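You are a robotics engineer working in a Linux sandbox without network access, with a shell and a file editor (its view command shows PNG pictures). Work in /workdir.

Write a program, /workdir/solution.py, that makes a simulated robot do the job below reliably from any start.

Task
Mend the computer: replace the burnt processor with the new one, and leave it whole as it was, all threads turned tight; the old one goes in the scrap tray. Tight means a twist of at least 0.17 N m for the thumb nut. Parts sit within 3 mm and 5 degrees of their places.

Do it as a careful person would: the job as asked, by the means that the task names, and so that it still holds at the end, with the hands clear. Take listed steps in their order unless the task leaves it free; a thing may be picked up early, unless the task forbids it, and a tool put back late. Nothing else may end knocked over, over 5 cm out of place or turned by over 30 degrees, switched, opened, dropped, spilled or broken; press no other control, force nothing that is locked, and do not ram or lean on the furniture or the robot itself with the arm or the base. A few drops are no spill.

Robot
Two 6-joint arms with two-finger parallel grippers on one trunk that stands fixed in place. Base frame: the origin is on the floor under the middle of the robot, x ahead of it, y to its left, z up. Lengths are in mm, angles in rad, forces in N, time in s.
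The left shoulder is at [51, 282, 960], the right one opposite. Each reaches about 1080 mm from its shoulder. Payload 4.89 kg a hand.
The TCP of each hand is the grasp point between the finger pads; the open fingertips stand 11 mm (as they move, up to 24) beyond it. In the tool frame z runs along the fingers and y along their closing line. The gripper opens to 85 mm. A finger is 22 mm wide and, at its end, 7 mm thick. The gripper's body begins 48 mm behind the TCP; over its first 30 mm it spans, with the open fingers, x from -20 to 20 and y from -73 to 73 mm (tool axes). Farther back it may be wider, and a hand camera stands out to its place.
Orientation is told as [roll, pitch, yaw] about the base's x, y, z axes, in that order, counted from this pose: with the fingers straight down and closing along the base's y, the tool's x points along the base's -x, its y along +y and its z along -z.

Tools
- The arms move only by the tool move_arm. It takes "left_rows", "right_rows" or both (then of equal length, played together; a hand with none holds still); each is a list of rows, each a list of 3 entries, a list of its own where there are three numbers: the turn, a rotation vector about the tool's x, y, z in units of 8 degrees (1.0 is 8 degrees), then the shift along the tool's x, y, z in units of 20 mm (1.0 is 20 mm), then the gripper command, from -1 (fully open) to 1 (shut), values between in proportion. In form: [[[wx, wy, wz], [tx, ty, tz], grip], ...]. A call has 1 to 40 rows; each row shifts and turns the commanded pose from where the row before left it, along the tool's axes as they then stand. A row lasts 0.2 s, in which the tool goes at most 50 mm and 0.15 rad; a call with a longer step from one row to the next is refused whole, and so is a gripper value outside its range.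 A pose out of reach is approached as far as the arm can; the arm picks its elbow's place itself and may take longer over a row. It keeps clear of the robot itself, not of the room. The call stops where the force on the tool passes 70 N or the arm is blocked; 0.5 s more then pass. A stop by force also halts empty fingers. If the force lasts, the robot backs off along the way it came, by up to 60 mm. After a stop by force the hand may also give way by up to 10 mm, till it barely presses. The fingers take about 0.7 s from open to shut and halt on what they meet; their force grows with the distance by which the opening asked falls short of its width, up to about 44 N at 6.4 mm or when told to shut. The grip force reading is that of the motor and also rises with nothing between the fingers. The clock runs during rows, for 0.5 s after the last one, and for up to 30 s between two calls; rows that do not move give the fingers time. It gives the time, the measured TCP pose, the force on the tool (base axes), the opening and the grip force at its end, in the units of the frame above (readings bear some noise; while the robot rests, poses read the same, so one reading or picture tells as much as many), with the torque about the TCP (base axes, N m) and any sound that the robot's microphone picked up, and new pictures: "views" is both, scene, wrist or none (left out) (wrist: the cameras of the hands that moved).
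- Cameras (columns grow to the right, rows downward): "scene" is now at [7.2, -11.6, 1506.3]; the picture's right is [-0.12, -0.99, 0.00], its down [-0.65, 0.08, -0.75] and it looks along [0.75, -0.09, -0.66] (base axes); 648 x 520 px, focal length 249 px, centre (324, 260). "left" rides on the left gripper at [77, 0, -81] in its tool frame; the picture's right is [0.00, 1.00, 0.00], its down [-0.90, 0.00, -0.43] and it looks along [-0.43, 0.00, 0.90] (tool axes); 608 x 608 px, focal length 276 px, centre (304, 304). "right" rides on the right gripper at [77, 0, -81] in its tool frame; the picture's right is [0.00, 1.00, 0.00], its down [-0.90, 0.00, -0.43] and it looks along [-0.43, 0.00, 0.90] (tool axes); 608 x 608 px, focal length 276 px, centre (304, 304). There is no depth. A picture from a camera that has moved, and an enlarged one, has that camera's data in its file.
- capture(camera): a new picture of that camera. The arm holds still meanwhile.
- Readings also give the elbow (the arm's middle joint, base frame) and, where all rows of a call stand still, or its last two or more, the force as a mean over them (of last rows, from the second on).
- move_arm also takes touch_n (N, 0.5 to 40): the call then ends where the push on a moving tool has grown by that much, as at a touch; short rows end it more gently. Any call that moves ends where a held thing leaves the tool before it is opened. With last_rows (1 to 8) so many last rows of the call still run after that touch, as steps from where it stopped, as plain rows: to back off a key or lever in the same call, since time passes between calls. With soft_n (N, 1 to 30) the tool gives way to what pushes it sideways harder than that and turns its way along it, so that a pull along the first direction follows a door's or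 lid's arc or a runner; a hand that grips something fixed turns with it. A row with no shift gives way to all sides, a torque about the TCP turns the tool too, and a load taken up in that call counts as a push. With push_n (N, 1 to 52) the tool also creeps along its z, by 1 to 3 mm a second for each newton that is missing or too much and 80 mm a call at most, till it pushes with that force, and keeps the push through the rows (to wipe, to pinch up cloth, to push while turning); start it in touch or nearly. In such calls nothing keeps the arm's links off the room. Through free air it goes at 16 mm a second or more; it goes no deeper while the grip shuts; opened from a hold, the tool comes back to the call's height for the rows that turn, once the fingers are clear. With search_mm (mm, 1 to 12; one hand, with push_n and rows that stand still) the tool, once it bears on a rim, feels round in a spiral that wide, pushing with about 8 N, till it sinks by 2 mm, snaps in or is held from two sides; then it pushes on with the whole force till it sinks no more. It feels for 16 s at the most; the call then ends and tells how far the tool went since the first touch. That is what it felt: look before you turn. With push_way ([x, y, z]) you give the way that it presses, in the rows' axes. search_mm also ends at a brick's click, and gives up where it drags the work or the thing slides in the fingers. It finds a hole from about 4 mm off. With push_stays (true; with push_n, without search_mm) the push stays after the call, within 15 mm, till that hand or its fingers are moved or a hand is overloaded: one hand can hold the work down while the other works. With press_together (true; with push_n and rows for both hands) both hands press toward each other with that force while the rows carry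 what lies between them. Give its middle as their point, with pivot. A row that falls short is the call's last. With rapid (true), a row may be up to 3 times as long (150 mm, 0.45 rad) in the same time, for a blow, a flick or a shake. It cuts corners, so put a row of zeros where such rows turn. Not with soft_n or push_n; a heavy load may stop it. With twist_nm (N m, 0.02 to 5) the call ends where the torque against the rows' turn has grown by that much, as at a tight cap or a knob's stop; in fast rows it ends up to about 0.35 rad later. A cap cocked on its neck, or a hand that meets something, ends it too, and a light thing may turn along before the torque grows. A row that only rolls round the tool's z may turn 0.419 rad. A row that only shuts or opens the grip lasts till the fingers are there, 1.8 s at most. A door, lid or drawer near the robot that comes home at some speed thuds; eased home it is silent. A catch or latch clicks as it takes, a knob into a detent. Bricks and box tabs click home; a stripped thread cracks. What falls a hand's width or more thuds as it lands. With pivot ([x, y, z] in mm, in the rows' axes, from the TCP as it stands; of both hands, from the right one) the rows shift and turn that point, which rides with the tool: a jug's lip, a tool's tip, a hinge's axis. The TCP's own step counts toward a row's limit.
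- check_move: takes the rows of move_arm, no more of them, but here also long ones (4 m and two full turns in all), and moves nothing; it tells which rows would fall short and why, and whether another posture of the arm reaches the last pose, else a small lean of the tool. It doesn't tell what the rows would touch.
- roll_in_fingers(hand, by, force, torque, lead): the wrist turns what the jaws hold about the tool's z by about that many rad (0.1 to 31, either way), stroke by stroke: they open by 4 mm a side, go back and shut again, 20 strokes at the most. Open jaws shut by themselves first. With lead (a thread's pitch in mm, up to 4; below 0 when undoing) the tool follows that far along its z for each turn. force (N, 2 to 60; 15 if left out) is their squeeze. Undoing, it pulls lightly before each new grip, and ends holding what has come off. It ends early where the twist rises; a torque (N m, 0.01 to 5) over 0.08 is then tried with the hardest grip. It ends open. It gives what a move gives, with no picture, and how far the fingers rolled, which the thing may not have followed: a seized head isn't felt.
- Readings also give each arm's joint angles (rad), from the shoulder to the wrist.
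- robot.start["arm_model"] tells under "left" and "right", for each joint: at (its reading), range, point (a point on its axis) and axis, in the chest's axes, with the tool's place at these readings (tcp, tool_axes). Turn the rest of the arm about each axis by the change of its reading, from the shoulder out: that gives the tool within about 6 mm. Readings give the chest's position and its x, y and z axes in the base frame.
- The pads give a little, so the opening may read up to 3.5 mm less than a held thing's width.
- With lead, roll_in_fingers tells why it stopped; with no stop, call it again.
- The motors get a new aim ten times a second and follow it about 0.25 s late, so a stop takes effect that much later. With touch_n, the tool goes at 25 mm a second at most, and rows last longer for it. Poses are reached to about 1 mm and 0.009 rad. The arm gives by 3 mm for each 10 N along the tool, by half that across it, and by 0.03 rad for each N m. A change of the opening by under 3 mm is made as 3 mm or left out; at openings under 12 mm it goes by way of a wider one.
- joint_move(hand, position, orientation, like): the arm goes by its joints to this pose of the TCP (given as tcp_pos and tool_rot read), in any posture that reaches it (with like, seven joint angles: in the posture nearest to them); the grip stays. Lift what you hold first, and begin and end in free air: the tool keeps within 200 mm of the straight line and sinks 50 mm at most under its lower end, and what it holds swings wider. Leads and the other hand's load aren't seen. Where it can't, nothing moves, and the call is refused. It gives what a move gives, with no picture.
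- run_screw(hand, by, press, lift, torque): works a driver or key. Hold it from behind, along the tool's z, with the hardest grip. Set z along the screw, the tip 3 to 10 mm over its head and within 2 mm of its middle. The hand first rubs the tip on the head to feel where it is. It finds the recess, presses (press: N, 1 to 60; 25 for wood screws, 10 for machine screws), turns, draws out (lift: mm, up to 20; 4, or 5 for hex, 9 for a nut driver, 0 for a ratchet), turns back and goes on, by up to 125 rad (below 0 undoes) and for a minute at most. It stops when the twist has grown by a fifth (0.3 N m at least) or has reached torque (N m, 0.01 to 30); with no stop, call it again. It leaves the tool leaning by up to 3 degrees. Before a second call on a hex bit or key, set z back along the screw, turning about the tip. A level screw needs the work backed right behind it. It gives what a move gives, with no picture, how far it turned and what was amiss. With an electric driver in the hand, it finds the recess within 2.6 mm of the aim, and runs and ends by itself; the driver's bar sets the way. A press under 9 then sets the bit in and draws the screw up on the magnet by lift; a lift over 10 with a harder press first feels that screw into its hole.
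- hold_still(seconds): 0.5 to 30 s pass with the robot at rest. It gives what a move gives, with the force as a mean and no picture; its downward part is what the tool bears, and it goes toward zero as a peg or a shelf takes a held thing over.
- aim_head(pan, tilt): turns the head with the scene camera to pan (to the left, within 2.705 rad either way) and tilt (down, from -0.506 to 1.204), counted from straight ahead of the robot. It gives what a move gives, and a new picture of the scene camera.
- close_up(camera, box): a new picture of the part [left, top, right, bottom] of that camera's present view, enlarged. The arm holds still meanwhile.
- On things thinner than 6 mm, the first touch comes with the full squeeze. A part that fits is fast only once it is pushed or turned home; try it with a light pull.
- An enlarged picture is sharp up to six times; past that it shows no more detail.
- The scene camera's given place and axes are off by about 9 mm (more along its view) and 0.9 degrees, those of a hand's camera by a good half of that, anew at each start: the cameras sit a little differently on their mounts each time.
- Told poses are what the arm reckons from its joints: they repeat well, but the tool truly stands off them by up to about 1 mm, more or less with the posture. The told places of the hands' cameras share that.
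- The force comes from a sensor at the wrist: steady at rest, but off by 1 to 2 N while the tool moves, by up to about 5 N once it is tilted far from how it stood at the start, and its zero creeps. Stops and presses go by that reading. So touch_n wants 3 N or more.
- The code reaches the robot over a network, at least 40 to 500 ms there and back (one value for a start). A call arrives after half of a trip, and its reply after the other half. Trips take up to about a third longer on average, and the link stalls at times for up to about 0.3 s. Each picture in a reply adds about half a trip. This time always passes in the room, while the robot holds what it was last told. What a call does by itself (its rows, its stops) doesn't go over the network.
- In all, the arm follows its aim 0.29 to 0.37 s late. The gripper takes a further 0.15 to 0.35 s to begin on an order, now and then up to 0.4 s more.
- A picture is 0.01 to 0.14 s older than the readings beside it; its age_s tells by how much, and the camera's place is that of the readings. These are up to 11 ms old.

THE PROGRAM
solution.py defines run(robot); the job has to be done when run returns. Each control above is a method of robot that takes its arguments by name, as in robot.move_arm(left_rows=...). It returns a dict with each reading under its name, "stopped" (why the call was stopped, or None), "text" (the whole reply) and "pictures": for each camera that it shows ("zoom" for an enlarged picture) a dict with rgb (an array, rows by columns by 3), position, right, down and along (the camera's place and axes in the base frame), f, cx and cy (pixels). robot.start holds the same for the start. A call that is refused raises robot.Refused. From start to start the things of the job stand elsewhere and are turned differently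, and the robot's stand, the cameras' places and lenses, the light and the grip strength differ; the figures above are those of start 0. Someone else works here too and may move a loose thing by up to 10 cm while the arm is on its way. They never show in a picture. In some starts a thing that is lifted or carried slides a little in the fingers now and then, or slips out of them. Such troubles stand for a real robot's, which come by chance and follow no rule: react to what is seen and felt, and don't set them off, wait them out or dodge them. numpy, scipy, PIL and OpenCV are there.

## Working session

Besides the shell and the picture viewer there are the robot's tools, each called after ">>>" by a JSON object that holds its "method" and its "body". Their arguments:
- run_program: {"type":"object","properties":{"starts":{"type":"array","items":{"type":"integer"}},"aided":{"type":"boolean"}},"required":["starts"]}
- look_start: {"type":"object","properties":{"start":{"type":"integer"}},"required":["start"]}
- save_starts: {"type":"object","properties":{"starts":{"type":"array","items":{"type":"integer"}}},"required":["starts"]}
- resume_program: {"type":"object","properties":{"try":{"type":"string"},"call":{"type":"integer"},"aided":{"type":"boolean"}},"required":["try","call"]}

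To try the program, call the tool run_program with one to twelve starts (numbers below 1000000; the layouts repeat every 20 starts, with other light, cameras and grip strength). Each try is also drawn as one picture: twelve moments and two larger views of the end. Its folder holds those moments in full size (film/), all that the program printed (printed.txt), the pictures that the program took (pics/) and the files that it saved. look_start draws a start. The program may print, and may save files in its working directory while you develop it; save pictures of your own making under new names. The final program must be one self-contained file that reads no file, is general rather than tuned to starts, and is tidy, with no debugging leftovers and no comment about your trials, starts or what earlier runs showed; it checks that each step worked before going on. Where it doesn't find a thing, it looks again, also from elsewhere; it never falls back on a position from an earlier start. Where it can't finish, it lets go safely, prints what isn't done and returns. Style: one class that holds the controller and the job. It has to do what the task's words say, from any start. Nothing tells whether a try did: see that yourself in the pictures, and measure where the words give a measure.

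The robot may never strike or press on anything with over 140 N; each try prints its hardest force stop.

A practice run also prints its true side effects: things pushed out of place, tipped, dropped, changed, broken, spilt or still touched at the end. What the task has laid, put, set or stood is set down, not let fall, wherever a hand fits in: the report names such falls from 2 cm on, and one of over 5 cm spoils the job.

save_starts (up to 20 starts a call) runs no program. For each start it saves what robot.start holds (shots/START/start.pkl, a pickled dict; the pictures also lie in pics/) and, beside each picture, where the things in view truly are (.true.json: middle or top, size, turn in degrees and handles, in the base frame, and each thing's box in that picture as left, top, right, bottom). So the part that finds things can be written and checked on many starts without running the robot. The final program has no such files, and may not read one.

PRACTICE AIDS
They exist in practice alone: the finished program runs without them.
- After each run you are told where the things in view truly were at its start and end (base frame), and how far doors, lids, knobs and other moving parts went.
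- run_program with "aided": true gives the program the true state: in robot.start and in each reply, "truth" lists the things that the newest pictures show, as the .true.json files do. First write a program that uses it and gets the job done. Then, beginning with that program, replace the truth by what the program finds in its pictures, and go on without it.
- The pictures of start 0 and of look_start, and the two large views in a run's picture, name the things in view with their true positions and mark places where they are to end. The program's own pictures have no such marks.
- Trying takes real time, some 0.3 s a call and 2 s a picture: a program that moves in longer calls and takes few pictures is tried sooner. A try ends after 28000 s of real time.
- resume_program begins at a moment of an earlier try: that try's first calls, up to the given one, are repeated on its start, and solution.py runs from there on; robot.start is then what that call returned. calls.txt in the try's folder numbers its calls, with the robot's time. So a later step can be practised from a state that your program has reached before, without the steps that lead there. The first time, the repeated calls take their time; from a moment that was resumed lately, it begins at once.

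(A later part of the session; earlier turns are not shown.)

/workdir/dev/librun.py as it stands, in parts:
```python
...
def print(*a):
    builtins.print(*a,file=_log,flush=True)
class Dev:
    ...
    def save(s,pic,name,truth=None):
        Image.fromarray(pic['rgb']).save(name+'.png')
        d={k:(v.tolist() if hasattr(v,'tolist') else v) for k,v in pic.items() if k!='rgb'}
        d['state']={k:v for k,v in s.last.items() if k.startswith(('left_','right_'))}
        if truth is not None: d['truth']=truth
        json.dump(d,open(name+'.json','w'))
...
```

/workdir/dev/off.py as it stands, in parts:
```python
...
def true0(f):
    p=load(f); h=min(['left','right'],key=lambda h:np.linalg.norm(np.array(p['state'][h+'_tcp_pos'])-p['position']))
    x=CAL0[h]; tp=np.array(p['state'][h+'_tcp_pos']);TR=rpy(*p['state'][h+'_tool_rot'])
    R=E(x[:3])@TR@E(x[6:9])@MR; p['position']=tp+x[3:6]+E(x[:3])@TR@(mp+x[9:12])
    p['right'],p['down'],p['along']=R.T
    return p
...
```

View /tmp/m.png

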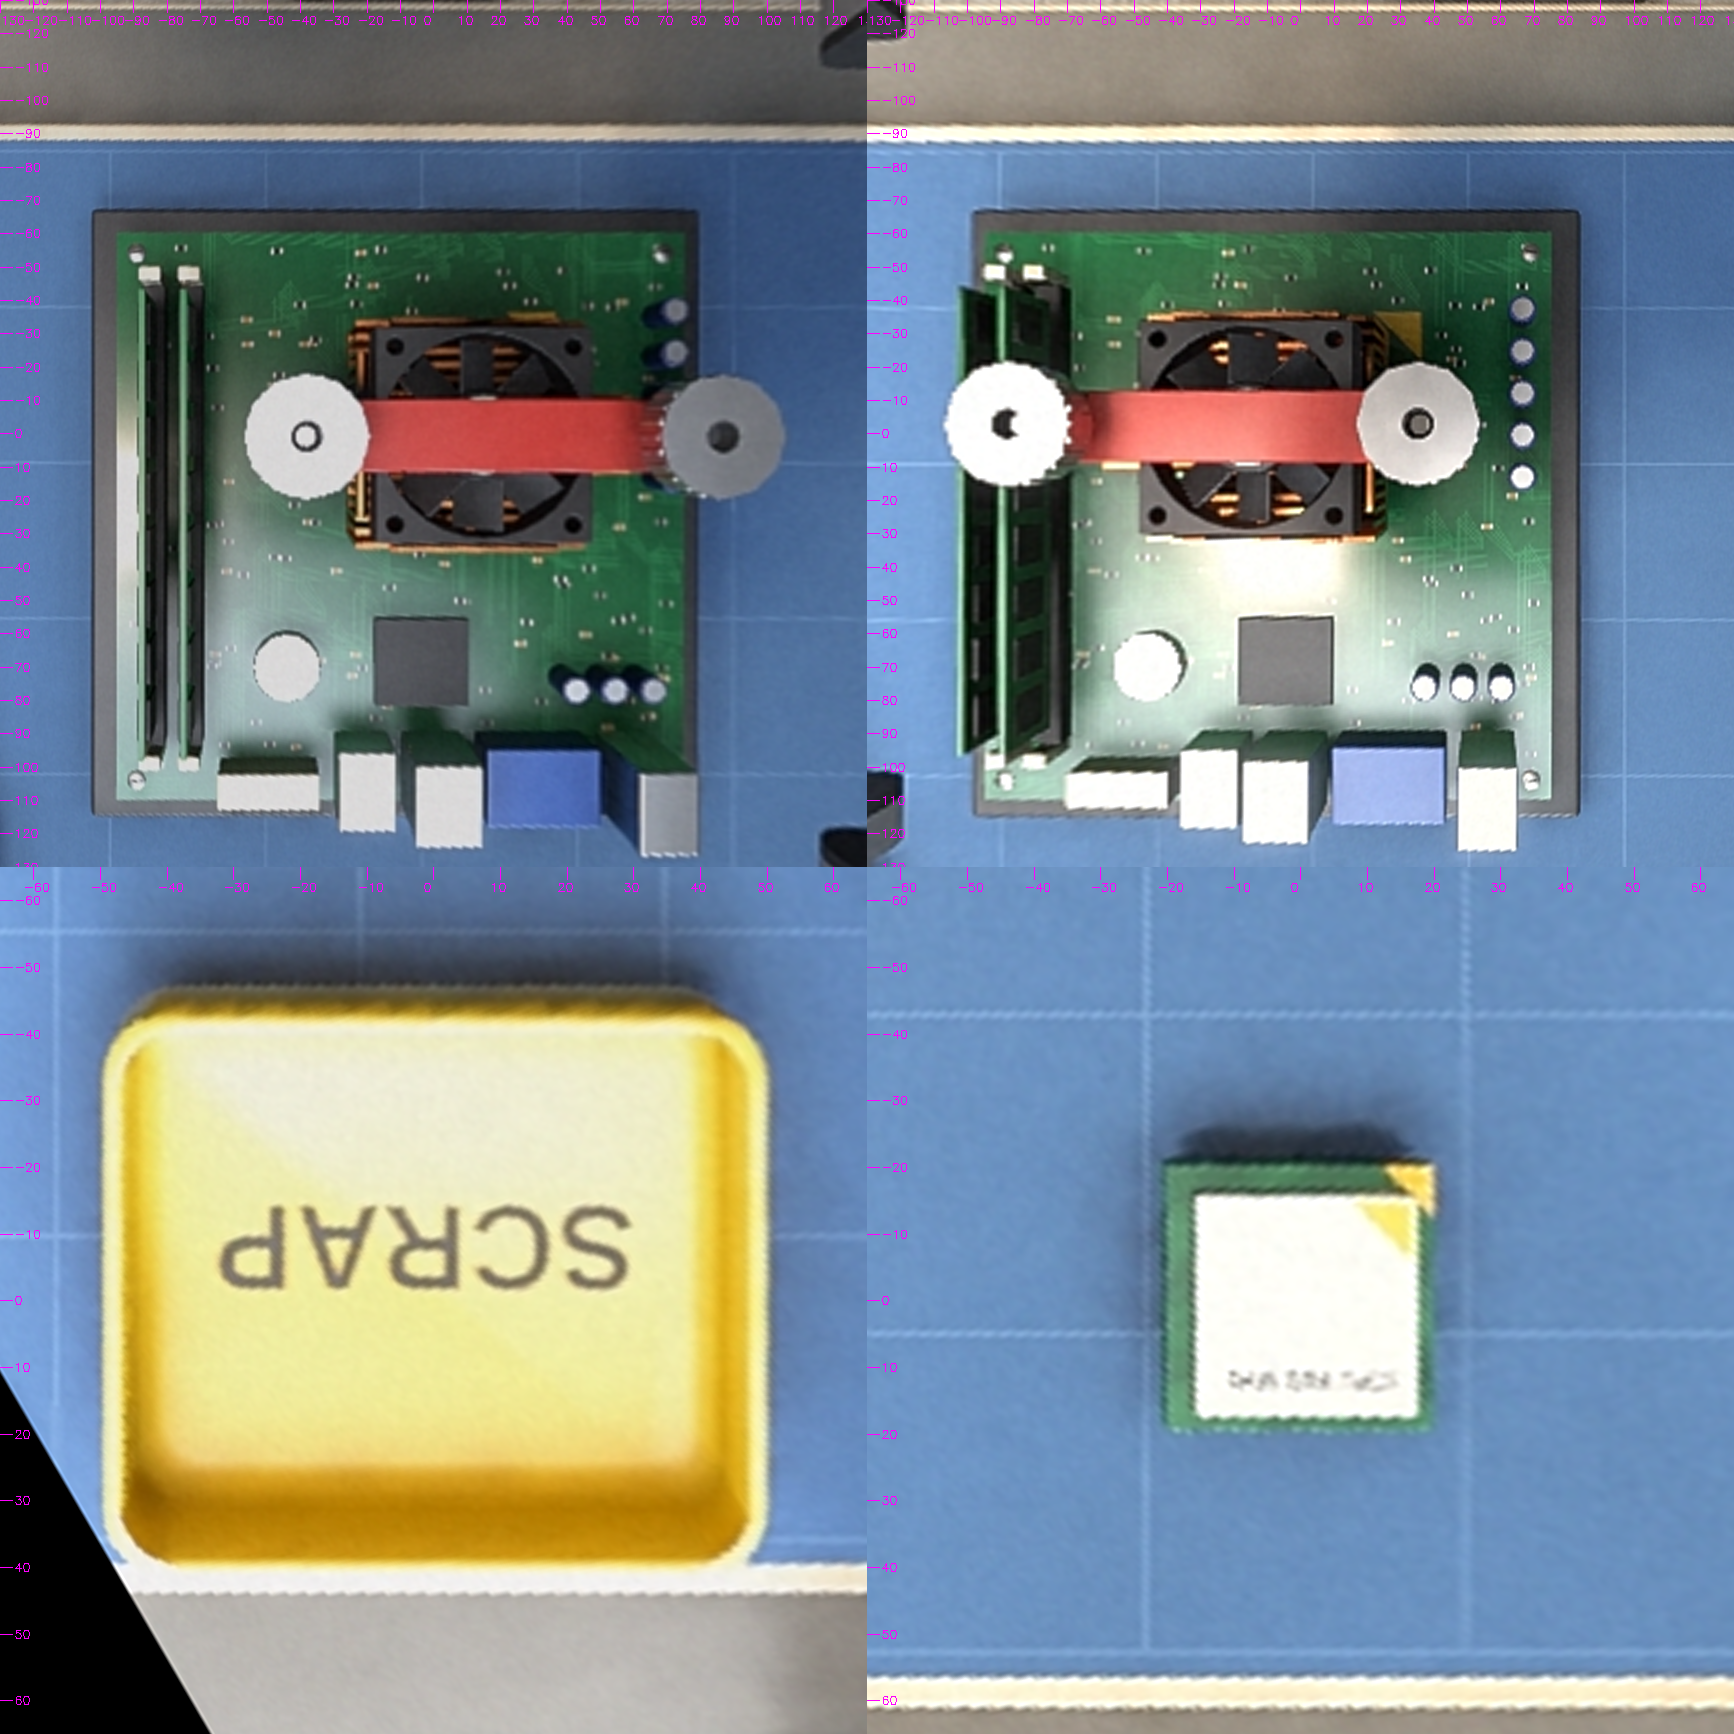

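```bash
cd /workdir; cat runs/*/log.txt runs/*/printed.txt 2>/dev/null | grep -o "stop[p ].*" | grep -v "^stop *$" | sed 's/[0-9]\+/N/g' | sort | uniq -c | sort -rn | head -20; cat runs/*/log.txt runs/*/printed.txt | grep "^ *\[" | sed 's/[0-9]\+/N/g' | sort | uniq -c | sort -rn | cut -c1-420 | head -12; grep -h "stopped in row" runs/*/log.txt runs/*/printed.txt | cut -c1-400 | head -12; tail -5 runs/009_start0/calls.txt | cut -c1-300; sed -n 1,80p dev/e7.py
```

```text
     39 stop None
      8 stop stopped in row N (right hand): the force on the tool changed by as much as was asked; the commanded pose now lies on the row's line, as far 
      6 stopped in row N (right hand): the force on the tool changed by as much as was asked; the commanded pose now lies on the row's line, as far along as the tool got"]
      6 stop stopped in row N (right hand): the force on the tool changed by as much as was asked; the commanded pose now lies on the row's line, as far along as the tool got
      5 stop stopped in row N (right hand): the force on the tool changed by as much as was asked; the commanded pose now lies on the row's line, as far
      2 stop stopped in row N (left hand): the force on the tool passed its limit at N N (the readings are from after the stop); the commanded pose is n
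      2 stop stopped in row N (left hand): the force on the tool changed by as much as was asked; the commanded pose now lies on the row's line, as far a
      1 stopped': None, 'text': 'right hand would fall short: row N (row N: joint N at its end (N is at the shoulder); short by N.N mm and N.N rad; no clear posture reaches the last pose from here)', 'right hand would fall short': 'row N (row N: joint N at its end (N is at the shoulder); short by N.N mm and N.N rad; no clear posture reaches the last pose from here)', 'truth': [{'name': 'new processor', 'centre': [N.N, N.N, N.N], 'size': [N.N, N.N, N.N], 'yaw': -N.N, 'tilt': N, 'foot_top_z': [N.N, N.N]}, {'name': 'copper cooler', 'centre': [N.N, -N.N, N.N], 'size': [N.N, N.N, N.N], 'yaw': -N.N, 'tilt': N, 'foot_top_z': [N.N, N.N]}, {'name': 'cooler fan', 'centre': [N.N, -N.N, N.N], 'size': [N.N, N.N, N.N], 'yaw': -N.N, 'tilt': N, 'foot_top_z': [N.N, N.N]}, {'name': 'clamp bar', 'centre': [N.N, -N.N, N.N], 'size': [N.N, N.N, N.N], 'yaw': -N.N, 'tilt': N, 'foot_top_z': [N.N, N.N]}, {'name': 'thumb nut', 'centre': [N.N, -N.N, N.N], 'size': [N.N, N.N, N.N], 'yaw': -N.N, 'tilt': N, 'foot_top_z': [N.N, N.N]}, {'name': 'thumb nut', 'centre': [N.N, -N.N, N.N], 'size': [N.N, N.N, N.N], 'yaw': -N.N, 'tilt': N, 'foot_top_z': [N.N, N.N]}, {'name': 'retro scrap', 'top': [N.N, -N.N, N.N], 'size': [N.N, N.N], 'yaw': -N.N}, {'name': 'computer mainboard', 'centre': [N.N, -N.N, N.N], 'size': [N.N, N.N, N.N], 'yaw': -N.N, 'tilt': N, 'foot_top_z': [N.N, N.N]}, {'name': 'computer work board', 'centre': [N.N, -N.N, N.N], 'size': [N.N, N.N, N.N], 'yaw': -N.N, 'tilt': N, 'foot_top_z': [N.N, N.N]}, {'name': 'scrap tray', 'centre': [N.N, -N.N, N.N], 'size': [N.N, N.N, N.N], 'yaw': -N.N, 'tilt': N, 'foot_top_z': [N.N, N.N]}, {'name': 'computer leaflet',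 'centre': [N.N, -N.N, N.N], 'size': [N.N, N.N, N.N], 'yaw': -N.N, 'tilt': N, 'foot_top_z': [N.N, N.N]}], 'pictures': {}}
      1 stopped', 'text', 't', 'left_tcp_pos', 'left_tool_rot', 'left_ft_force', 'left_wrist_torque', 'left_opening', 'left_grip_force', 'left_joint angles', 'left_elbow', 'right_tcp_pos', 'right_tool_rot', 'right_ft_force', 'right_wrist_torque', 'right_opening', 'right_grip_force', 'right_joint angles', 'right_elbow', 'chest position', 'chest axes', 'head pan, tilt', 'truth', 'pictures', 'arm_model'])
      1 stopped', 'text', 'N.N times; it has an f, cx and cy of its own', 'truth', 'pictures']) N.N times; it has an f, cx and cy of its own
      1 stopped in row N (right hand): the torque grew by the amount asked; the commanded pose is now the measured one [N.N, N.N, -N.N]
      1 stop stopped in row N (right hand): the torque grew by the amount asked; the commanded pose is now the measured one
      1 stop stopped in row N (right hand): the held thing left the tool; the commanded pose is now the measured one
      1 stop stopped in row N (right hand): the force on the tool passed its limit at N N (the readings are from after the stop); the commanded pose is 
      1 stop stopped in row N (left hand): the force on the tool changed by as much as was asked; the commanded pose now lies on the row's line, as far 
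      1 stop it has come off its thread and is still held
     34       ["right joints allow a turn about the tool's z of: [N.N, -N.N]"]
     33       ['stops so far: N, the hardest at N N']
      6       ["right joints allow a turn about the tool's z of: [N.N, -N.N]", "stopped in row N (right hand): the force on the tool changed by as much as was asked; the commanded pose now lies on the row's line, as far along as the tool got"]
      4       ['left hand out of reach, approached as far as the arm can: row N (row N: joint N at its end (N is at the shoulder); short by N.N mm and N.N rad)']
      3       ['fingers rolled: -N.N', 'strokes: N']
      1 [{'name': 'new processor', 'centre': [N.N, N.N, N.N], 'size': [N.N, N.N, N.N], 'yaw': -N.N, 'tilt': N, 'foot_top_z': [N.N, N.N]}, {'name': 'copper cooler', 'centre': [N.N, -N.N, N.N], 'size': [N.N, N.N, N.N], 'yaw': -N.N, 'tilt': N, 'foot_top_z': [N.N, N.N]}, {'name': 'cooler fan', 'centre': [N.N, -N.N, N.N], 'size': [N.N, N.N, N.N], 'yaw': -N.N, 'tilt': N, 'foot_top_z': [N.N, N.N]}, {'name': 'clamp bar', 'ce
      1       ['right hand out of reach, approached as far as the arm can: row N (row N: joint N at its end (N is at the shoulder); short by N.N mm and N.N rad)', "right joints allow a turn about the tool's z of: [N.N, -N.N]"]
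      1       ['left hand out of reach, approached as far as the arm can: row N (row N: joint N at its end (N is at the shoulder); short by N.N mm and N.N rad)', 'stops so far: N, the hardest at N N']
      1       ['left hand out of reach, approached as far as the arm can: row N (row N: joint N at its end (N is at the shoulder); short by N.N mm and N.N rad)', "left joints allow a turn about the tool's z of: [N.N, -N.N]"]
 go [ 754.4 -119.8  803. ] |t 120.3 p [755.8, -119.3, 830.6] r [0.01, 0.002, 1.559] F [1.1, 0.5, 4.0] Tz -0.03 o 53.2 gf 0.0 stop stopped in row 1 (right hand): the force on the tool passed its limit at 89 N (the readings are from after the stop); the commanded pose is 
gap depth go [ 754.4 -119.8  780. ] |t 121.4 p [758.2, -119.5, 835.9] r [0.025, 0.0, 1.555] F [8.0, 0.8, 7.6] Tz 0.06 o 42.3 gf 12.0 stop stopped in row 3 (right hand): the force on the tool changed by as much as was asked; the commanded pose now lies on the row's line, as far 
 go [ 754.4 -119.8  870. ] |t 133.1 p [755.4, -120.1, 863.9] r [0.033, 0.004, 1.56] F [0.0, -0.5, -0.9] Tz -0.03 o 30.5 gf 1.8 stop stopped in row 2 (right hand): the held thing left the tool; the commanded pose is now the measured one
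tray go [ 915. -310.  765.] |t 142.3 p [911.1, -311.4, 777.5] r [-0.007, -0.164, -0.01] F [0.4, -0.6, 1.3] Tz -0.01 o 0.0 gf 35.2 stop stopped in row 17 (right hand): the force on the tool changed by as much as was asked; the commanded pose now lies on the row's line, as far
put back go [904.5  49.2 775. ] |t 177.3 p [902.2, 51.7, 780.7] r [0.004, -0.005, -1.539] F [-0.3, 0.0, 1.1] Tz 0.03 o 5.9 gf 41.7 stop stopped in row 13 (left hand): the force on the tool changed by as much as was asked; the commanded pose now lies on the row's line, as far 
 go [ 755.5 -120.8  807. ] |t 188.2 p [759.5, -123.5, 847.1] r [0.009, -0.005, -1.538] F [-1.8, 1.1, 6.3] Tz 0.01 o 5.9 gf 42.4 stop stopped in row 2 (left hand): the force on the tool passed its limit at 70 N (the readings are from after the stop); the commanded pose is n
 go [ 755.5 -120.8  803. ] |t 189.5 p [760.5, -123.4, 847.1] r [0.023, -0.009, -1.538] F [-2.2, 0.8, 6.4] Tz 0.01 o 5.9 gf 42.2 stop stopped in row 2 (left hand): the force on the tool passed its limit at 76 N (the readings are from after the stop); the commanded pose is n
gap depth go [ 754.4 -119.8  780. ] |t 304.0 p [754.4, -119.8, 785.5] r [-0.002, 0.002, 1.576] F [-0.1, -0.4, 0.8] Tz -0.02 o 48.4 gf 0.0 stop stopped in row 12 (right hand): the force on the tool changed by as much as was asked; the commanded pose now lies on the row's line, as far
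tray go [ 915. -310.  765.] |t 320.4 p [915.5, -309.9, 776.3] r [-0.004, -0.199, 0.005] F [-0.1, -0.6, 0.8] Tz 0.01 o 40.0 gf 42.9 stop stopped in row 20 (right hand): the force on the tool changed by as much as was asked; the commanded pose now lies on the row's line, as far
insert go [ 755.5 -120.8  785. ] |t 357.0 p [754.7, -121.1, 793.7] r [-0.002, -0.004, -1.572] F [-1.6, -0.4, 0.1] Tz 0.05 o 40.0 gf 43.5 stop stopped in row 9 (left hand): the force on the tool changed by as much as was asked; the commanded pose now lies on the row's line, as far a
insert go [ 754.9 -120.9  805.9] |t 397.5 p [755.0, -120.8, 809.4] r [0.002, 0.003, 1.58] F [0.0, -0.4, -2.0] Tz -0.03 o 56.0 gf 43.2 stop stopped in row 32 (right hand): the force on the tool changed by as much as was asked; the commanded pose now lies on the row's line, as far
insert go [ 754.6 -119.5  838.9] |t 443.9 p [754.6, -119.9, 842.7] r [-0.002, 0.005, 1.579] F [-0.1, -1.5, 0.6] Tz -0.02 o 16.0 gf 44.0 stop stopped in row 13 (right hand): the force on the tool changed by as much as was asked; the commanded pose now lies on the row's line, as far
293 459.0 s move_arm
294 459.1 s close_up
295 461.3 s move_arm
296 462.4 s hold_still
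297 462.4 s close_up
BOX=[154,220,454,520]
def exact(d,h,p,R=None):
    p=np.array(p,float)
    d.go(h,p+[0,0,4],R); e=d.pose(h)[0]-d.cmd[h][0]; d.cmd[h]=(d.cmd[h][0]+e*0.8,d.cmd[h][1]); d.go(h,p)
def back(d,h,name,spot,zpark,w,seat,zseat,off=(0,0),yaw=None,rise=24):
    s=1 if h=='right' else -1
    R=rpy(0,0,s*np.pi/2)
    d.go(h,[spot[0],spot[1],900],R if yaw is None else rpy(0,0,yaw),g=G(w+12))
    exact(d,h,[spot[0],spot[1],zpark+8])
    d.go(h,[spot[0],spot[1],zpark+0.3],step=2,touch_n=4)
    d.setgrip(h,1)
    d.go(h,[spot[0],spot[1],zpark+92])
    S=np.array([seat[0]+off[0],seat[1]+off[1],0])
    d.go(h,S+[0,0,zpark+92],R)
    exact(d,h,S+[0,0,zseat+rise])
    d.snap(h,name+'_hover',BOX,tr=[name])
    d.go(h,S+[0,0,zseat-3],step=2,touch_n=7,tag='insert')
    d.last=d.r.hold_still(seconds=0.5); d.show(h,'in')
    d.snap(h,name+'_in',BOX,tr=[name])
def run(robot):
    robot.start.update(robot.hold_still(seconds=0.5)); d=Dev(robot); h='right'
    SR=np.array([754.4,-119.8,0]); SL=np.array([754.6,-120.8,0])
    R=rpy(0,0,np.pi/2)
    d.go(h,SR+[0,0,830],R,g=G(48))
    exact(d,h,SR+[0,0,803])
    d.go(h,SR+[0,0,780],step=2,touch_n=4,tag='gap depth')
    d.go(h,SR+[0,0,793])
    d.setgrip(h,1); d.snap(h,'old_grip',BOX,tr=['burnt'])
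    d.go(h,SR+[0,0,805],step=2,touch_n=15,tag='pull')
    d.go(h,SR+[0,0,870]); d.snap(h,'old_held',BOX,tr=['burnt'])
    d.go(h,[880,-300,870],rpy(0,0,0)); d.snap(h,'tray_wide')
    d.go(h,[915,-310,810],rpy(0,-0.2,0))
    d.go(h,[915,-310,765],step=2,touch_n=3,tag='tray')
    d.setgrip(h,G(50)); d.snap(h,'old_down',BOX,tr=['burnt'])
    d.go(h,[900,-310,850]); d.snap(h,'old_above',BOX,tr=['burnt'])
    d.go(h,[650,-350,950],rpy(0,0,0))
    h='left'; R=rpy(0,0,-np.pi/2)
    views(d,h,'sock',[755,-120,776],60)
    N=np.array([904.5,49.2,0])
    d.go(h,[870,70,850],R,g=G(50)); d.snap(h,'new_wide')
    d.go(h,N+[-5,2,800]); d.go(h,N+[0,0,792]); d.snap(h,'new_hover',BOX)
    exact(d,h,N+[0,0,786])
    d.go(h,N+[0,0,777],step=2,touch_n=4); d.setgrip(h,1); d.snap(h,'new_grip',BOX,tr=['new'])
    d.go(h,N+[0,0,790]); d.go(h,[875,68,830]); d.go(h,[820,20,870]); d.go(h,SL+[0,0,870])
    exact(d,h,SL+[0.9,0,803]); d.snap(h,'new_over',BOX,tr=['new'])
    d.go(h,SL+[0.9,0,785],step=1.5,touch_n=5,tag='insert'); d.snap(h,'new_in',BOX,tr=['new'])
    d.last=robot.move_arm(left_rows=[[Z,Z,1]]*10,push_n=15); d.show(h,'push'); d.sync(h); d.snap(h,'new_in2',BOX,tr=['new'])
    d.setgrip(h,G(48)); d.go(h,SL+[0,0,900],R); views(d,h,'newin',[755,-120,776],60)
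    d.go(h,[650,250,1000])
    h='right'
    back(d,h,'cooler',[704.6,-310.9],778.9,56,[754.9,-120.9],808.9,off=(0,0),rise=60); d.setgrip(h,G(68)); d.go(h,[755,-120,900]); d.go(h,[650,-350,950])
    h='left'
    back(d,h,'fan',[720.4,39.9],774.5,50,[754.9,-119.8],830.6,off=(0,1.0),rise=8); d.setgrip(h,G(62)); d.snap(h,'fan_rel',BOX,tr=['fan']); d.go(h,[755,-120,900]); d.go(h,[650,250,1000])
    h='right'
    back(d,h,'bar',[840.1,-310.8],773.3,16,[754.6,-120.3],841.9,off=(0,0.8),rise=22); d.setgrip(h,G(28)); d.go(h,[755,-120,900])
    back(d,h,'nut',[789.7,-259.5],777.4,24,[754.5,-161.8],857.8,off=(0,0.5),rise=8,yaw=1.377)
    print('wall',time.time()-d.w0)
```

```bash
cd /workdir; grep -A32 "^zero" runs/010_start0/log.txt | grep -o "j6=[-0-9.]*\|Tz [-0-9.]*\| o [0-9.]*" | paste - - - | tr '\n' '|' ; mkdir -p dev; cat > dev/main.py <<'E'
"""Replace the burnt processor of the computer that lies on the blue work mat.

Poses are 4x4 matrices in the mat's frame: the origin is in its middle, z points up from its
top, lengths are in mm. A part's frame lies in the middle of its underside. A hand's frame is
its tool frame turned so that z points up, and y along the closing line, when the fingers hang.
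"""
from itertools import product
from types import SimpleNamespace

import cv2
import numpy as np
from numpy.lib.stride_tricks import sliding_window_view
from numpy.linalg import inv, norm
from scipy.ndimage import gaussian_filter1d
from scipy.optimize import least_squares
from scipy.spatial.transform import Rotation


def frame(place=(0, 0, 0), turn=(0, 0, 0)):
    pose = np.eye(4)
    pose[:3, :3] = Rotation.from_rotvec(turn).as_matrix()
    pose[:3, 3] = place
    return pose


def flat(place=(0, 0, 0), yaw=0.0):
    return frame(place, (0, 0, yaw))


def raised(pose, height):
    return frame((0, 0, height)) @ pose


def carried(pose, points):
    return np.asarray(points, float) @ pose[:3, :3].T + pose[:3, 3]


def twist_of(pose):
    return np.r_[pose[:3, 3], Rotation.from_matrix(pose[:3, :3]).as_rotvec()]


def lean_of(pose):
    """The rotation vector that tips the vertical onto the pose's z axis."""
    axis = np.cross((0, 0, 1), pose[:3, 2])
    return axis / max(norm(axis), 1e-9) * np.arctan2(norm(axis), pose[2, 2])


def yaw_of(pose):
    upright = frame(turn=-lean_of(pose)) @ pose
    return np.arctan2(upright[1, 0], upright[0, 0])


def wrapped(angle, period=2 * np.pi):
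    return (angle + period / 2) % period - period / 2


def edge(normal, offset, ends, z, side=0.0):
    """Points of a straight edge as rows of x, y, z, outward normal and height of the wall below."""
    nx, ny = normal
    along = np.linspace(*ends, max(2, int(min(abs(ends[1] - ends[0]) / 1.5, 40))))
    return [(nx * offset + abs(ny) * s, ny * offset + abs(nx) * s, z, nx, ny, side) for s in along]


def oblong(half_x, half_y, z, side=0.0, at=(0, 0), corner=1.5):
    points = []
    for sign in (-1, 1):
        points += edge((sign, 0), half_x + sign * at[0],
                       (at[1] - half_y + corner, at[1] + half_y - corner), z, side)
        points += edge((0, sign), half_y + sign * at[1],
                       (at[0] - half_x + corner, at[0] + half_x - corner), z, side)
    return points


def ring(radius, z, side=0.0, at=(0, 0)):
    angles = np.linspace(0, 2 * np.pi, int(10 + 3 * radius), endpoint=False)
    return [(at[0] + radius * c, at[1] + radius * s, z, c, s, side)
            for c, s in zip(np.cos(angles), np.sin(angles))]


def shape(name, size, period, edges, **details):
    return SimpleNamespace(name=name, size=np.array(size, float), period=period,
                           edges=np.array(edges, float), **details)


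# The parts. size: half width, half length and height. period: the turn after which a part looks
# the same. tip: how high over its underside the fingertips grip it. level: the height of its
# underside in the computer. entry: how far over that level it begins to be guided.
STUD = 42.0
STUD_TOP = 85.0
NUT = shape('nut', (12.2, 12.2, 15), 0, ring(12.2, 15, 10) + ring(3.2, 15),
            tip=4.5, level=74.6, entry=10.5)
BAR = shape('bar', (8, 52, 6), np.pi,
            oblong(8, 52, 6, 6) + ring(3.8, 6, at=(0, STUD)) + ring(3.8, 6, at=(0, -STUD)),
            tip=1.6, level=68.6, entry=16.5)
FAN = shape('fan', (25, 25, 12), np.pi / 2,
            oblong(25, 25, 12, 12) + ring(23.5, 12) + ring(9, 12)
            + sum((ring(2.2, 12, at=at) for at in product((-20.5, 20.5), repeat=2)), []),
            tip=5.3, level=56.0, entry=3.5)
COOLER = shape('cooler', (28, 50, 38.2), np.pi,
               sum((ring(8, 38.2, at=(0, s * STUD)) + ring(4, 38.2, at=(0, s * STUD))
                    + edge((s, 0), 28.2, (-19, 19), 28.6) + edge((0, s), 28.2, (-19, 19), 28.6)
                    + edge((s, 0), 27, (-19, 19), 28.6) + edge((0, s), 27, (-19, 19), 28.6)
                    for s in (-1, 1)), []),
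               tip=10.5, level=30.4, entry=55.0)
CHIP = shape('chip', (20, 20, 6.1), np.pi / 2, oblong(20, 20, 3, 3) + oblong(16.5, 16.5, 6.1, 3.1),
             tip=-1.2, level=24.3, entry=4.0)
TRAY = shape('tray', (42.5, 50, 22), np.pi,
             oblong(42.5, 50, 22, corner=13) + oblong(39.5, 47, 22, corner=10))
SOCKET = shape('socket', (25, 25, 27.5), np.pi,
               sum((edge((0, s), 25, (-24, 24), 27.5) + edge((s, 0), 25, (13, 24), 27.5)
                    + edge((s, 0), 25, (-24, -13), 27.5) + ring(6, 30, at=(0, s * STUD))
                    for s in (-1, 1)), []))
BOARD = shape('board', (120, 105, 16), 2 * np.pi,
              oblong(95, 95, 6, at=(25, -10)) + oblong(85, 85, 16, at=(25, -10))
              + oblong(13, 14, 18, at=(68, -4)) + ring(10, 19, at=(69, -44)))


class Job:
    # ---------------------------------------------------------------- seeing

    @staticmethod
    def pixels(view, points):
        local = (points - view.pose[:3, 3]) @ view.pose[:3, :3]
        return view.centre + view.f * local[..., :2] / np.maximum(local[..., 2:], 1.0)

    @staticmethod
    def on_plane(view, pixels, z):
        rays = np.c_[(pixels - view.centre) / view.f, np.ones(len(pixels))] @ view.pose[:3, :3].T
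        return view.pose[:3, 3] + rays * (z - view.pose[2, 3]) / np.minimum(rays[:, 2:], -1e-3)

    @staticmethod
    def sample(view, pixels):
        where = (pixels.reshape(len(pixels), -1, 2) - 0.5).astype(np.float32)
        values = cv2.remap(view.rgb, where, None, cv2.INTER_LINEAR, borderMode=cv2.BORDER_REPLICATE)
        return values.reshape(pixels.shape[:-1] + (3,))

    @staticmethod
    def is_blue(rgb):
        red, green, blue = np.moveaxis(rgb, -1, 0)
        return (blue - red > 0.2 * blue) & (blue > 1.1 * green) & (blue > 50)

    @staticmethod
    def peaks(profiles, steps):
        """Where along each profile it is highest, between its samples, and how high it is there."""
        inner = profiles[:, 1:-1]
        summits = np.where((inner >= profiles[:, :-2]) & (inner > profiles[:, 2:]), inner, 0)
        index, rows = summits.argmax(1), np.arange(len(profiles))
        before, top, after = (profiles[rows, index + k] for k in range(3))
        shift = np.clip(0.5 * (before - after) / (before - 2 * top + after - 1e-9), -1, 1)
        return steps[index + 1] + shift * (steps[1] - steps[0]), summits[rows, index]

    def tint(self, view, pose, points):
        return np.median(self.sample(view, self.pixels(view, carried(pose, points))), axis=0) + 1

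    @staticmethod
    def outline(view, kind, pose):
        """The points of the edges that the camera sees, and their directions, in the part's frame."""
        points, normals, walls = kind.edges[:, :3], kind.edges[:, 3:5], kind.edges[:, 5]
        to_eye = carried(inv(pose), view.pose[:3, 3]) - points
        wall_seen = walls * (to_eye[:, :2] * normals).sum(1) / np.maximum(to_eye[:, 2], 1)
        feet, tops = wall_seen > 0, (wall_seen <= 0) | (wall_seen > 1.2)
        ways = np.c_[-normals[:, 1], normals[:, 0], 0 * walls]
        return (np.r_[points[tops], (points - np.outer(walls, (0, 0, 1)))[feet]],
                np.r_[ways[tops], ways[feet]])

    def match(self, view, kind, variants, span, cell):
        """Slide each pose variant over a level square. Gives (score, pose) pairs, best first."""
        eye, top = view.pose[:3, 3], np.median(kind.edges[:, 2])
        plane = np.median([pose[2, 3] for pose in variants]) + top
        drawings = []
        for pose in variants:
            points, ways = self.outline(view, kind, pose)
            some = slice(None, None, 1 + len(points) // 160)
            ends = (self.on_plane(view, self.pixels(view, carried(pose, p[some])), plane)[:, :2]
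                    for p in (points, points + ways))
            drawings.append(tuple(ends))
        steps = int(span / cell)
        drawn = np.concatenate([points for points, _ in drawings])
        corner = drawn.min(0) - (steps + 1) * cell
        count = ((drawn.max(0) - corner) / cell).astype(int) + steps + 3
        x, y = corner[:, None, None] + np.indices(count) * cell
        blur = 0.4 * cell * view.f / (eye[2] - plane)
        smooth = SimpleNamespace(rgb=cv2.GaussianBlur(view.rgb, (0, 0), blur))
        image = self.sample(smooth, self.pixels(view, np.dstack([x, y, 0 * x + plane])))
        dx, dy = (cv2.Sobel(image, -1, *order) / 8 for order in ((0, 1), (1, 0)))
        xx, yy, xy = (cv2.GaussianBlur((a * b).sum(2), (0, 0), 0.8)
                      for a, b in ((dx, dx), (dy, dy), (dx, dy)))
        angles = np.arange(16, dtype=np.float32)[:, None, None] * np.float32(np.pi / 8)
        fits = ((yy - xx) * np.cos(angles) - 2 * xy * np.sin(angles)) / (xx + yy + 80)
        windows = sliding_window_view(fits, (2 * steps + 1,) * 2, axis=(1, 2))
        found = []
        for pose, (points, ahead) in zip(variants, drawings):
            row, column = np.round((points - corner) / cell).astype(int).T - steps
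            way = np.round(np.arctan2(*(ahead - points).T[::-1]) * 16 / np.pi).astype(int) % 16
            scores = windows[way, row, column].mean(0)
            shift = (np.array(np.unravel_index(scores.argmax(), scores.shape)) - steps) * cell
            shift *= (eye[2] - pose[2, 3] - top) / (eye[2] - plane)
            found.append((scores.max(), frame((*shift, 0)) @ pose))
        return sorted(found, key=lambda pair: -pair[0])

    def trace(self, view, kind, pose, reach):
        """Look for each edge point up to reach mm across its edge."""
        points, ways = self.outline(view, kind, pose)
        spots = self.pixels(view, carried(pose, points))
        along = self.pixels(view, carried(pose, points + ways)) - spots
        along /= norm(along, axis=1, keepdims=True) + 1e-9
        across = along[:, ::-1] * (1, -1)
        scale = view.f / norm(carried(pose, points).mean(0) - view.pose[:3, 3])
        sharpness = max(1.0, 0.16 * scale)
        steps = np.arange(-1, 1.001, 0.5 / (reach * scale + 3)) * (reach * scale + 3)
        strip = (spots[:, None, None] + across[:, None, None] * steps[:, None, None]
                 + along[:, None, None] * np.linspace(-0.6, 0.6, 5)[:, None] * scale)
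        slope = gaussian_filter1d(self.sample(view, strip).mean(2), 2 * sharpness, 1, order=1)
        contrast = norm(slope, axis=2) * 5 * sharpness
        nearness = np.exp(-0.5 * (steps / (reach * scale)) ** 2)
        offset, strength = self.peaks(np.sqrt(contrast) * nearness, steps)
        inside = ((spots > 6) & (spots < np.array(view.rgb.shape[1::-1]) - 6)).all(1)
        good = inside & (strength ** 2 > 12)
        return SimpleNamespace(view=view, points=points[good], across=across[good] / scale,
                               spots=(spots + across * offset[:, None])[good],
                               tried=max(inside.sum(), 0.6 * len(points)))

    def misses(self, trace, pose):
        spots = self.pixels(trace.view, carried(pose, trace.points))
        return ((spots - trace.spots) * trace.across).sum(1)

    def fit(self, views, kind, pose, free=(0, 1, 5), reaches=(2.0, 1.0, 0.6)):
        """Adjust the free axes of the pose (x, y, z and the turns about them) to the edges seen.

        Gives the pose and, for the worst view, the share of the edges that lie where it says.
        """
        free = [axis for axis in free if axis != 5 or kind.period]
        units = np.array([1, 1, 1, 0.02, 0.02, 0.02])

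        def moved(values):
            change = np.zeros(6)
            change[free] = values
            return pose @ frame(*np.split(change * units, 2))

        def errors(values):
            trial = moved(values)
            return np.concatenate([self.misses(trace, trial) for trace in traces] + [0.02 * values])

        for reach in reaches:
            traces = [self.trace(view, kind, pose, reach) for view in views]
            pose = moved(least_squares(errors, np.zeros(len(free)), loss='cauchy',
                                       f_scale=reach / 4, max_nfev=15).x)
        return pose, min((abs(self.misses(t, pose)) < 0.35).sum() / t.tried for t in traces)
E
cat > dev/t1.py <<'E'
import sys,time; sys.path.insert(0,'/workdir/dev')
exec(open('/workdir/dev/off.py').read())
import main as M
from types import SimpleNamespace as NS
J=M.Job.__new__(M.Job)
def V(f):
    p=true0(f); T=np.eye(4); T[:3,:3]=np.c_[p['right'],p['down'],p['along']]; T[:3,3]=p['position']-[755.4,-120,749]
    return NS(rgb=p['rgb'].astype(np.float32),pose=T,f=p['f'],centre=np.array([p['cx'],p['cy']]),truth=p.get('truth'))
def draw(v,k,pose):
    im=np.ascontiguousarray(v.rgb.astype(np.uint8)); t=J.trace(v,k,pose,0.6); m=J.misses(t,pose)
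    for u in J.pixels(v,M.carried(pose,J.outline(v,k,pose)[0])): cv2.circle(im,tuple(np.round((u-.5)*16).astype(int)),16,(255,0,255),-1,cv2.LINE_AA,4)
    for u in t.spots[abs(m)<.35]: cv2.circle(im,tuple(np.round((u-.5)*16).astype(int)),20,(0,255,255),-1,cv2.LINE_AA,4)
    return im
def tw(p): x=M.twist_of(p); return np.round(np.r_[x[:3],np.degrees(x[3:])],2)
if __name__=='__main__':
    r6='runs/006_start0/';r9='runs/009_start0/';r7='runs/007_start0/'
    ims=[]
    for k,fs,pos in[(M.BAR,[r6+'bar_a',r6+'bar_b'],(0,0,68.6)),(M.FAN,[r6+'fan_a',r6+'fan_b'],(0,0,56)),(M.COOLER,[r6+'cooler_a',r6+'cooler_b'],(0,0,30.4)),(M.CHIP,[r6+'cpu_a',r6+'cpu_b'],(0,0,24.3)),(M.CHIP,[r9+'newin_a',r9+'newin_b'],(0,0,24.3)),(M.SOCKET,[r9+'sock_a',r9+'sock_b'],(0,0,0)),(M.NUT,[r7+'top_left',r7+'top_right'],(0,42,74.6)),(M.NUT,[r7+'top_left',r7+'top_right'],(0,-42,74.6)),(M.BOARD,[r7+'cal_left_7',r7+'cal_right_7'],(0,0,0)),(M.TRAY,[r7+'cal_right_3',r7+'cal_right_2'],(160,-190,0))]:
        vs=[V(f) for f in fs]; t=time.time()
        m=J.match(vs[0],k,[M.flat(np.add(pos,(3,-4,0)),a) for a in np.arange(-.2,.21,.04)],12,0.6); t1=time.time()
        p,s=J.fit(vs,k,m[0][1],range(6)); t2=time.time()
        print(k.name,'match %.2f'%m[0][0],tw(m[0][1]),'fit',tw(p),'sup %.2f'%s,'t %.2f %.2f'%(t1-t,t2-t1))
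        for v in vs:
            q,s=J.fit([v],k,p,range(6)); print('      single',tw(q),'%.2f'%s)
        ims.append(draw(vs[0],k,p))
    Image.fromarray(np.vstack([np.hstack(ims[i:i+3]) for i in (0,3,6)])).save('/tmp/m.png')
E
python3 dev/t1.py
```

```text
Tz -0.02	 o 33.9	Tz -0.06| o 24.9	j6=-1.95	Tz 0.0| o 24.4	j6=-1.89	Tz -0.02| o 24.1	j6=-1.83	Tz 0.08| o 24.1	j6=-1.77	Tz 0.11| o 24.1	j6=-1.71	Tz 0.11| o 23.5	j6=-1.65	Tz 0.16| o 23.5	j6=-1.59	Tz 0.15| o 23.5	j6=-1.53	Tz 0.19| o 23.5	j6=-1.47	Tz 0.25| o 24.1	j6=-1.41	Tz 0.29| o 24.1	j6=-1.35	Tz 0.31| o 24.1	j6=-1.30	Tz 0.33| o 24.1	j6=-1.24	Tz 0.42| o 24.1	j6=-1.18	Tz 0.4| o 24.1	j6=-1.12	Tz 0.39| o 24.4	j6=-1.06	Tz 0.39| o 24.4	j6=-0.99	Tz 0.33| o 24.9	j6=-0.93	Tz 0.25| o 24.9	j6=-0.87	Tz 0.22| o 24.9	j6=-0.81	Tz 0.18| o 24.9	j6=-0.75	Tz 0.1| o 24.9	j6=-0.69	Tz 0.03| o 24.4	j6=-0.62	Tz -0.07| o 24.4		|bar match 0.62 [ 0.   1.4 68.6  0.   0.   0. ] fit [ 0.52  0.88 68.15  1.37 -1.54  0.19] sup 0.77 t 0.02 0.04
      single [ 0.26  1.45 67.05  2.58  0.74  0.16] 0.93
      single [ 3.080e+00  8.000e-02  6.948e+01  4.600e-01 -2.855e+01  2.000e-02] 0.69
fan match 0.87 [ 0.6 -1.  56.   0.   0.   0. ] fit [ 3.000e-01 -2.100e-01  5.549e+01  1.400e-01 -1.000e-02  3.000e-02] sup 0.86 t 0.02 0.06
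      single [ 0.46 -0.5  56.31 -0.2  -0.66 -0.  ] 0.92
      single [-1.600e-01 -1.100e-01  5.653e+01 -9.900e-01  9.100e-01 -3.000e-02] 0.98
cooler match 0.75 [ 0.   0.2 30.4  0.   0.   0. ] fit [ 2.400e-01  1.200e-01  3.171e+01  1.400e-01  6.000e-02 -1.000e-02] sup 0.86 t 0.01 0.05
      single [ 0.17  0.37 31.53  0.5   0.22  0.04] 0.89
      single [ 0.31 -0.1  31.69 -0.17 -0.05 -0.06] 0.87
chip match 0.90 [ 0.6  0.2 24.3  0.   0.   0. ] fit [ 0.27  0.13 23.04  1.32 -1.33  0.12] sup 0.93 t 0.01 0.04
      single [ 0.24  0.09 23.2   1.18 -1.49  0.  ] 0.85
      single [5.800e-01 2.000e-02 2.184e+01 4.100e-01 3.000e-02 4.000e-02] 0.92
chip match 0.91 [ 0.6  0.2 24.3  0.   0.   0. ] fit [ 0.58 -0.18 23.09  1.44  1.45  0.11] sup 0.91 t 0.01 0.03
      single [ 0.6  -0.08 22.83  2.42  0.13 -0.  ] 0.97
      single [ 1.06 -0.58 21.36 -0.18  0.91 -0.1 ] 1.00
socket match 0.66 [0.6 0.2 0.  0.  0.  0. ] fit [ 0.39 -0.48 -0.29 -1.47 -0.57  0.05] sup 0.94 t 0.01 0.03
      single [ 0.18  0.31  0.57 -0.14  0.19 -0.02] 0.98
      single [ 0.08 -0.16  0.26 -0.61 -0.42  0.03] 0.95
nut match 0.92 [-0.6  41.6  74.6   0.    0.    4.58] fit [-0.44 41.75 75.46  0.17  0.32  4.58] sup 0.99 t 0.01 0.02
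      single [-0.5  41.69 76.36 -0.54  0.85  4.59] 1.00
      single [-4.200e-01  4.126e+01  7.619e+01 -5.000e-02  7.000e-02  4.580e+00] 0.99
nut match 0.75 [ -0.6  -42.4   74.6    0.     0.    11.46] fit [-3.900e-01 -4.193e+01  7.537e+01 -1.800e-01  5.000e-02  1.146e+01] sup 0.95 t 0.01 0.02
      single [-3.000e-01 -4.118e+01  7.644e+01  3.000e-02 -3.200e-01  1.146e+01] 0.95
      single [ -0.19 -42.22  76.95  -0.93  -0.64  11.46] 1.00
board match 0.55 [ 0.  -0.4  0.   0.   0.   0. ] fit [-0.31 -0.08  0.48 -0.17 -0.02 -0.01] sup 0.83 t 0.05 0.03
      single [-0.47  0.03  0.65 -0.41 -0.34  0.04] 0.86
      single [-0.27 -0.09  0.48 -0.03  0.09 -0.05] 0.85
tray match 0.93 [ 158.2 -189.8    0.     0.     0.     0. ] fit [ 1.5800e+02 -1.8963e+02 -4.7000e-01  2.4000e-01 -0.0000e+00  5.0000e-02] sup 0.89 t 0.01 0.03
      single [ 1.5782e+02 -1.8963e+02 -6.1000e-01  2.8000e-01  3.0000e-02  5.0000e-02] 0.96
      single [ 1.5767e+02 -1.8954e+02 -5.5000e-01  1.5000e-01  2.6000e-01  6.0000e-02] 0.90
```

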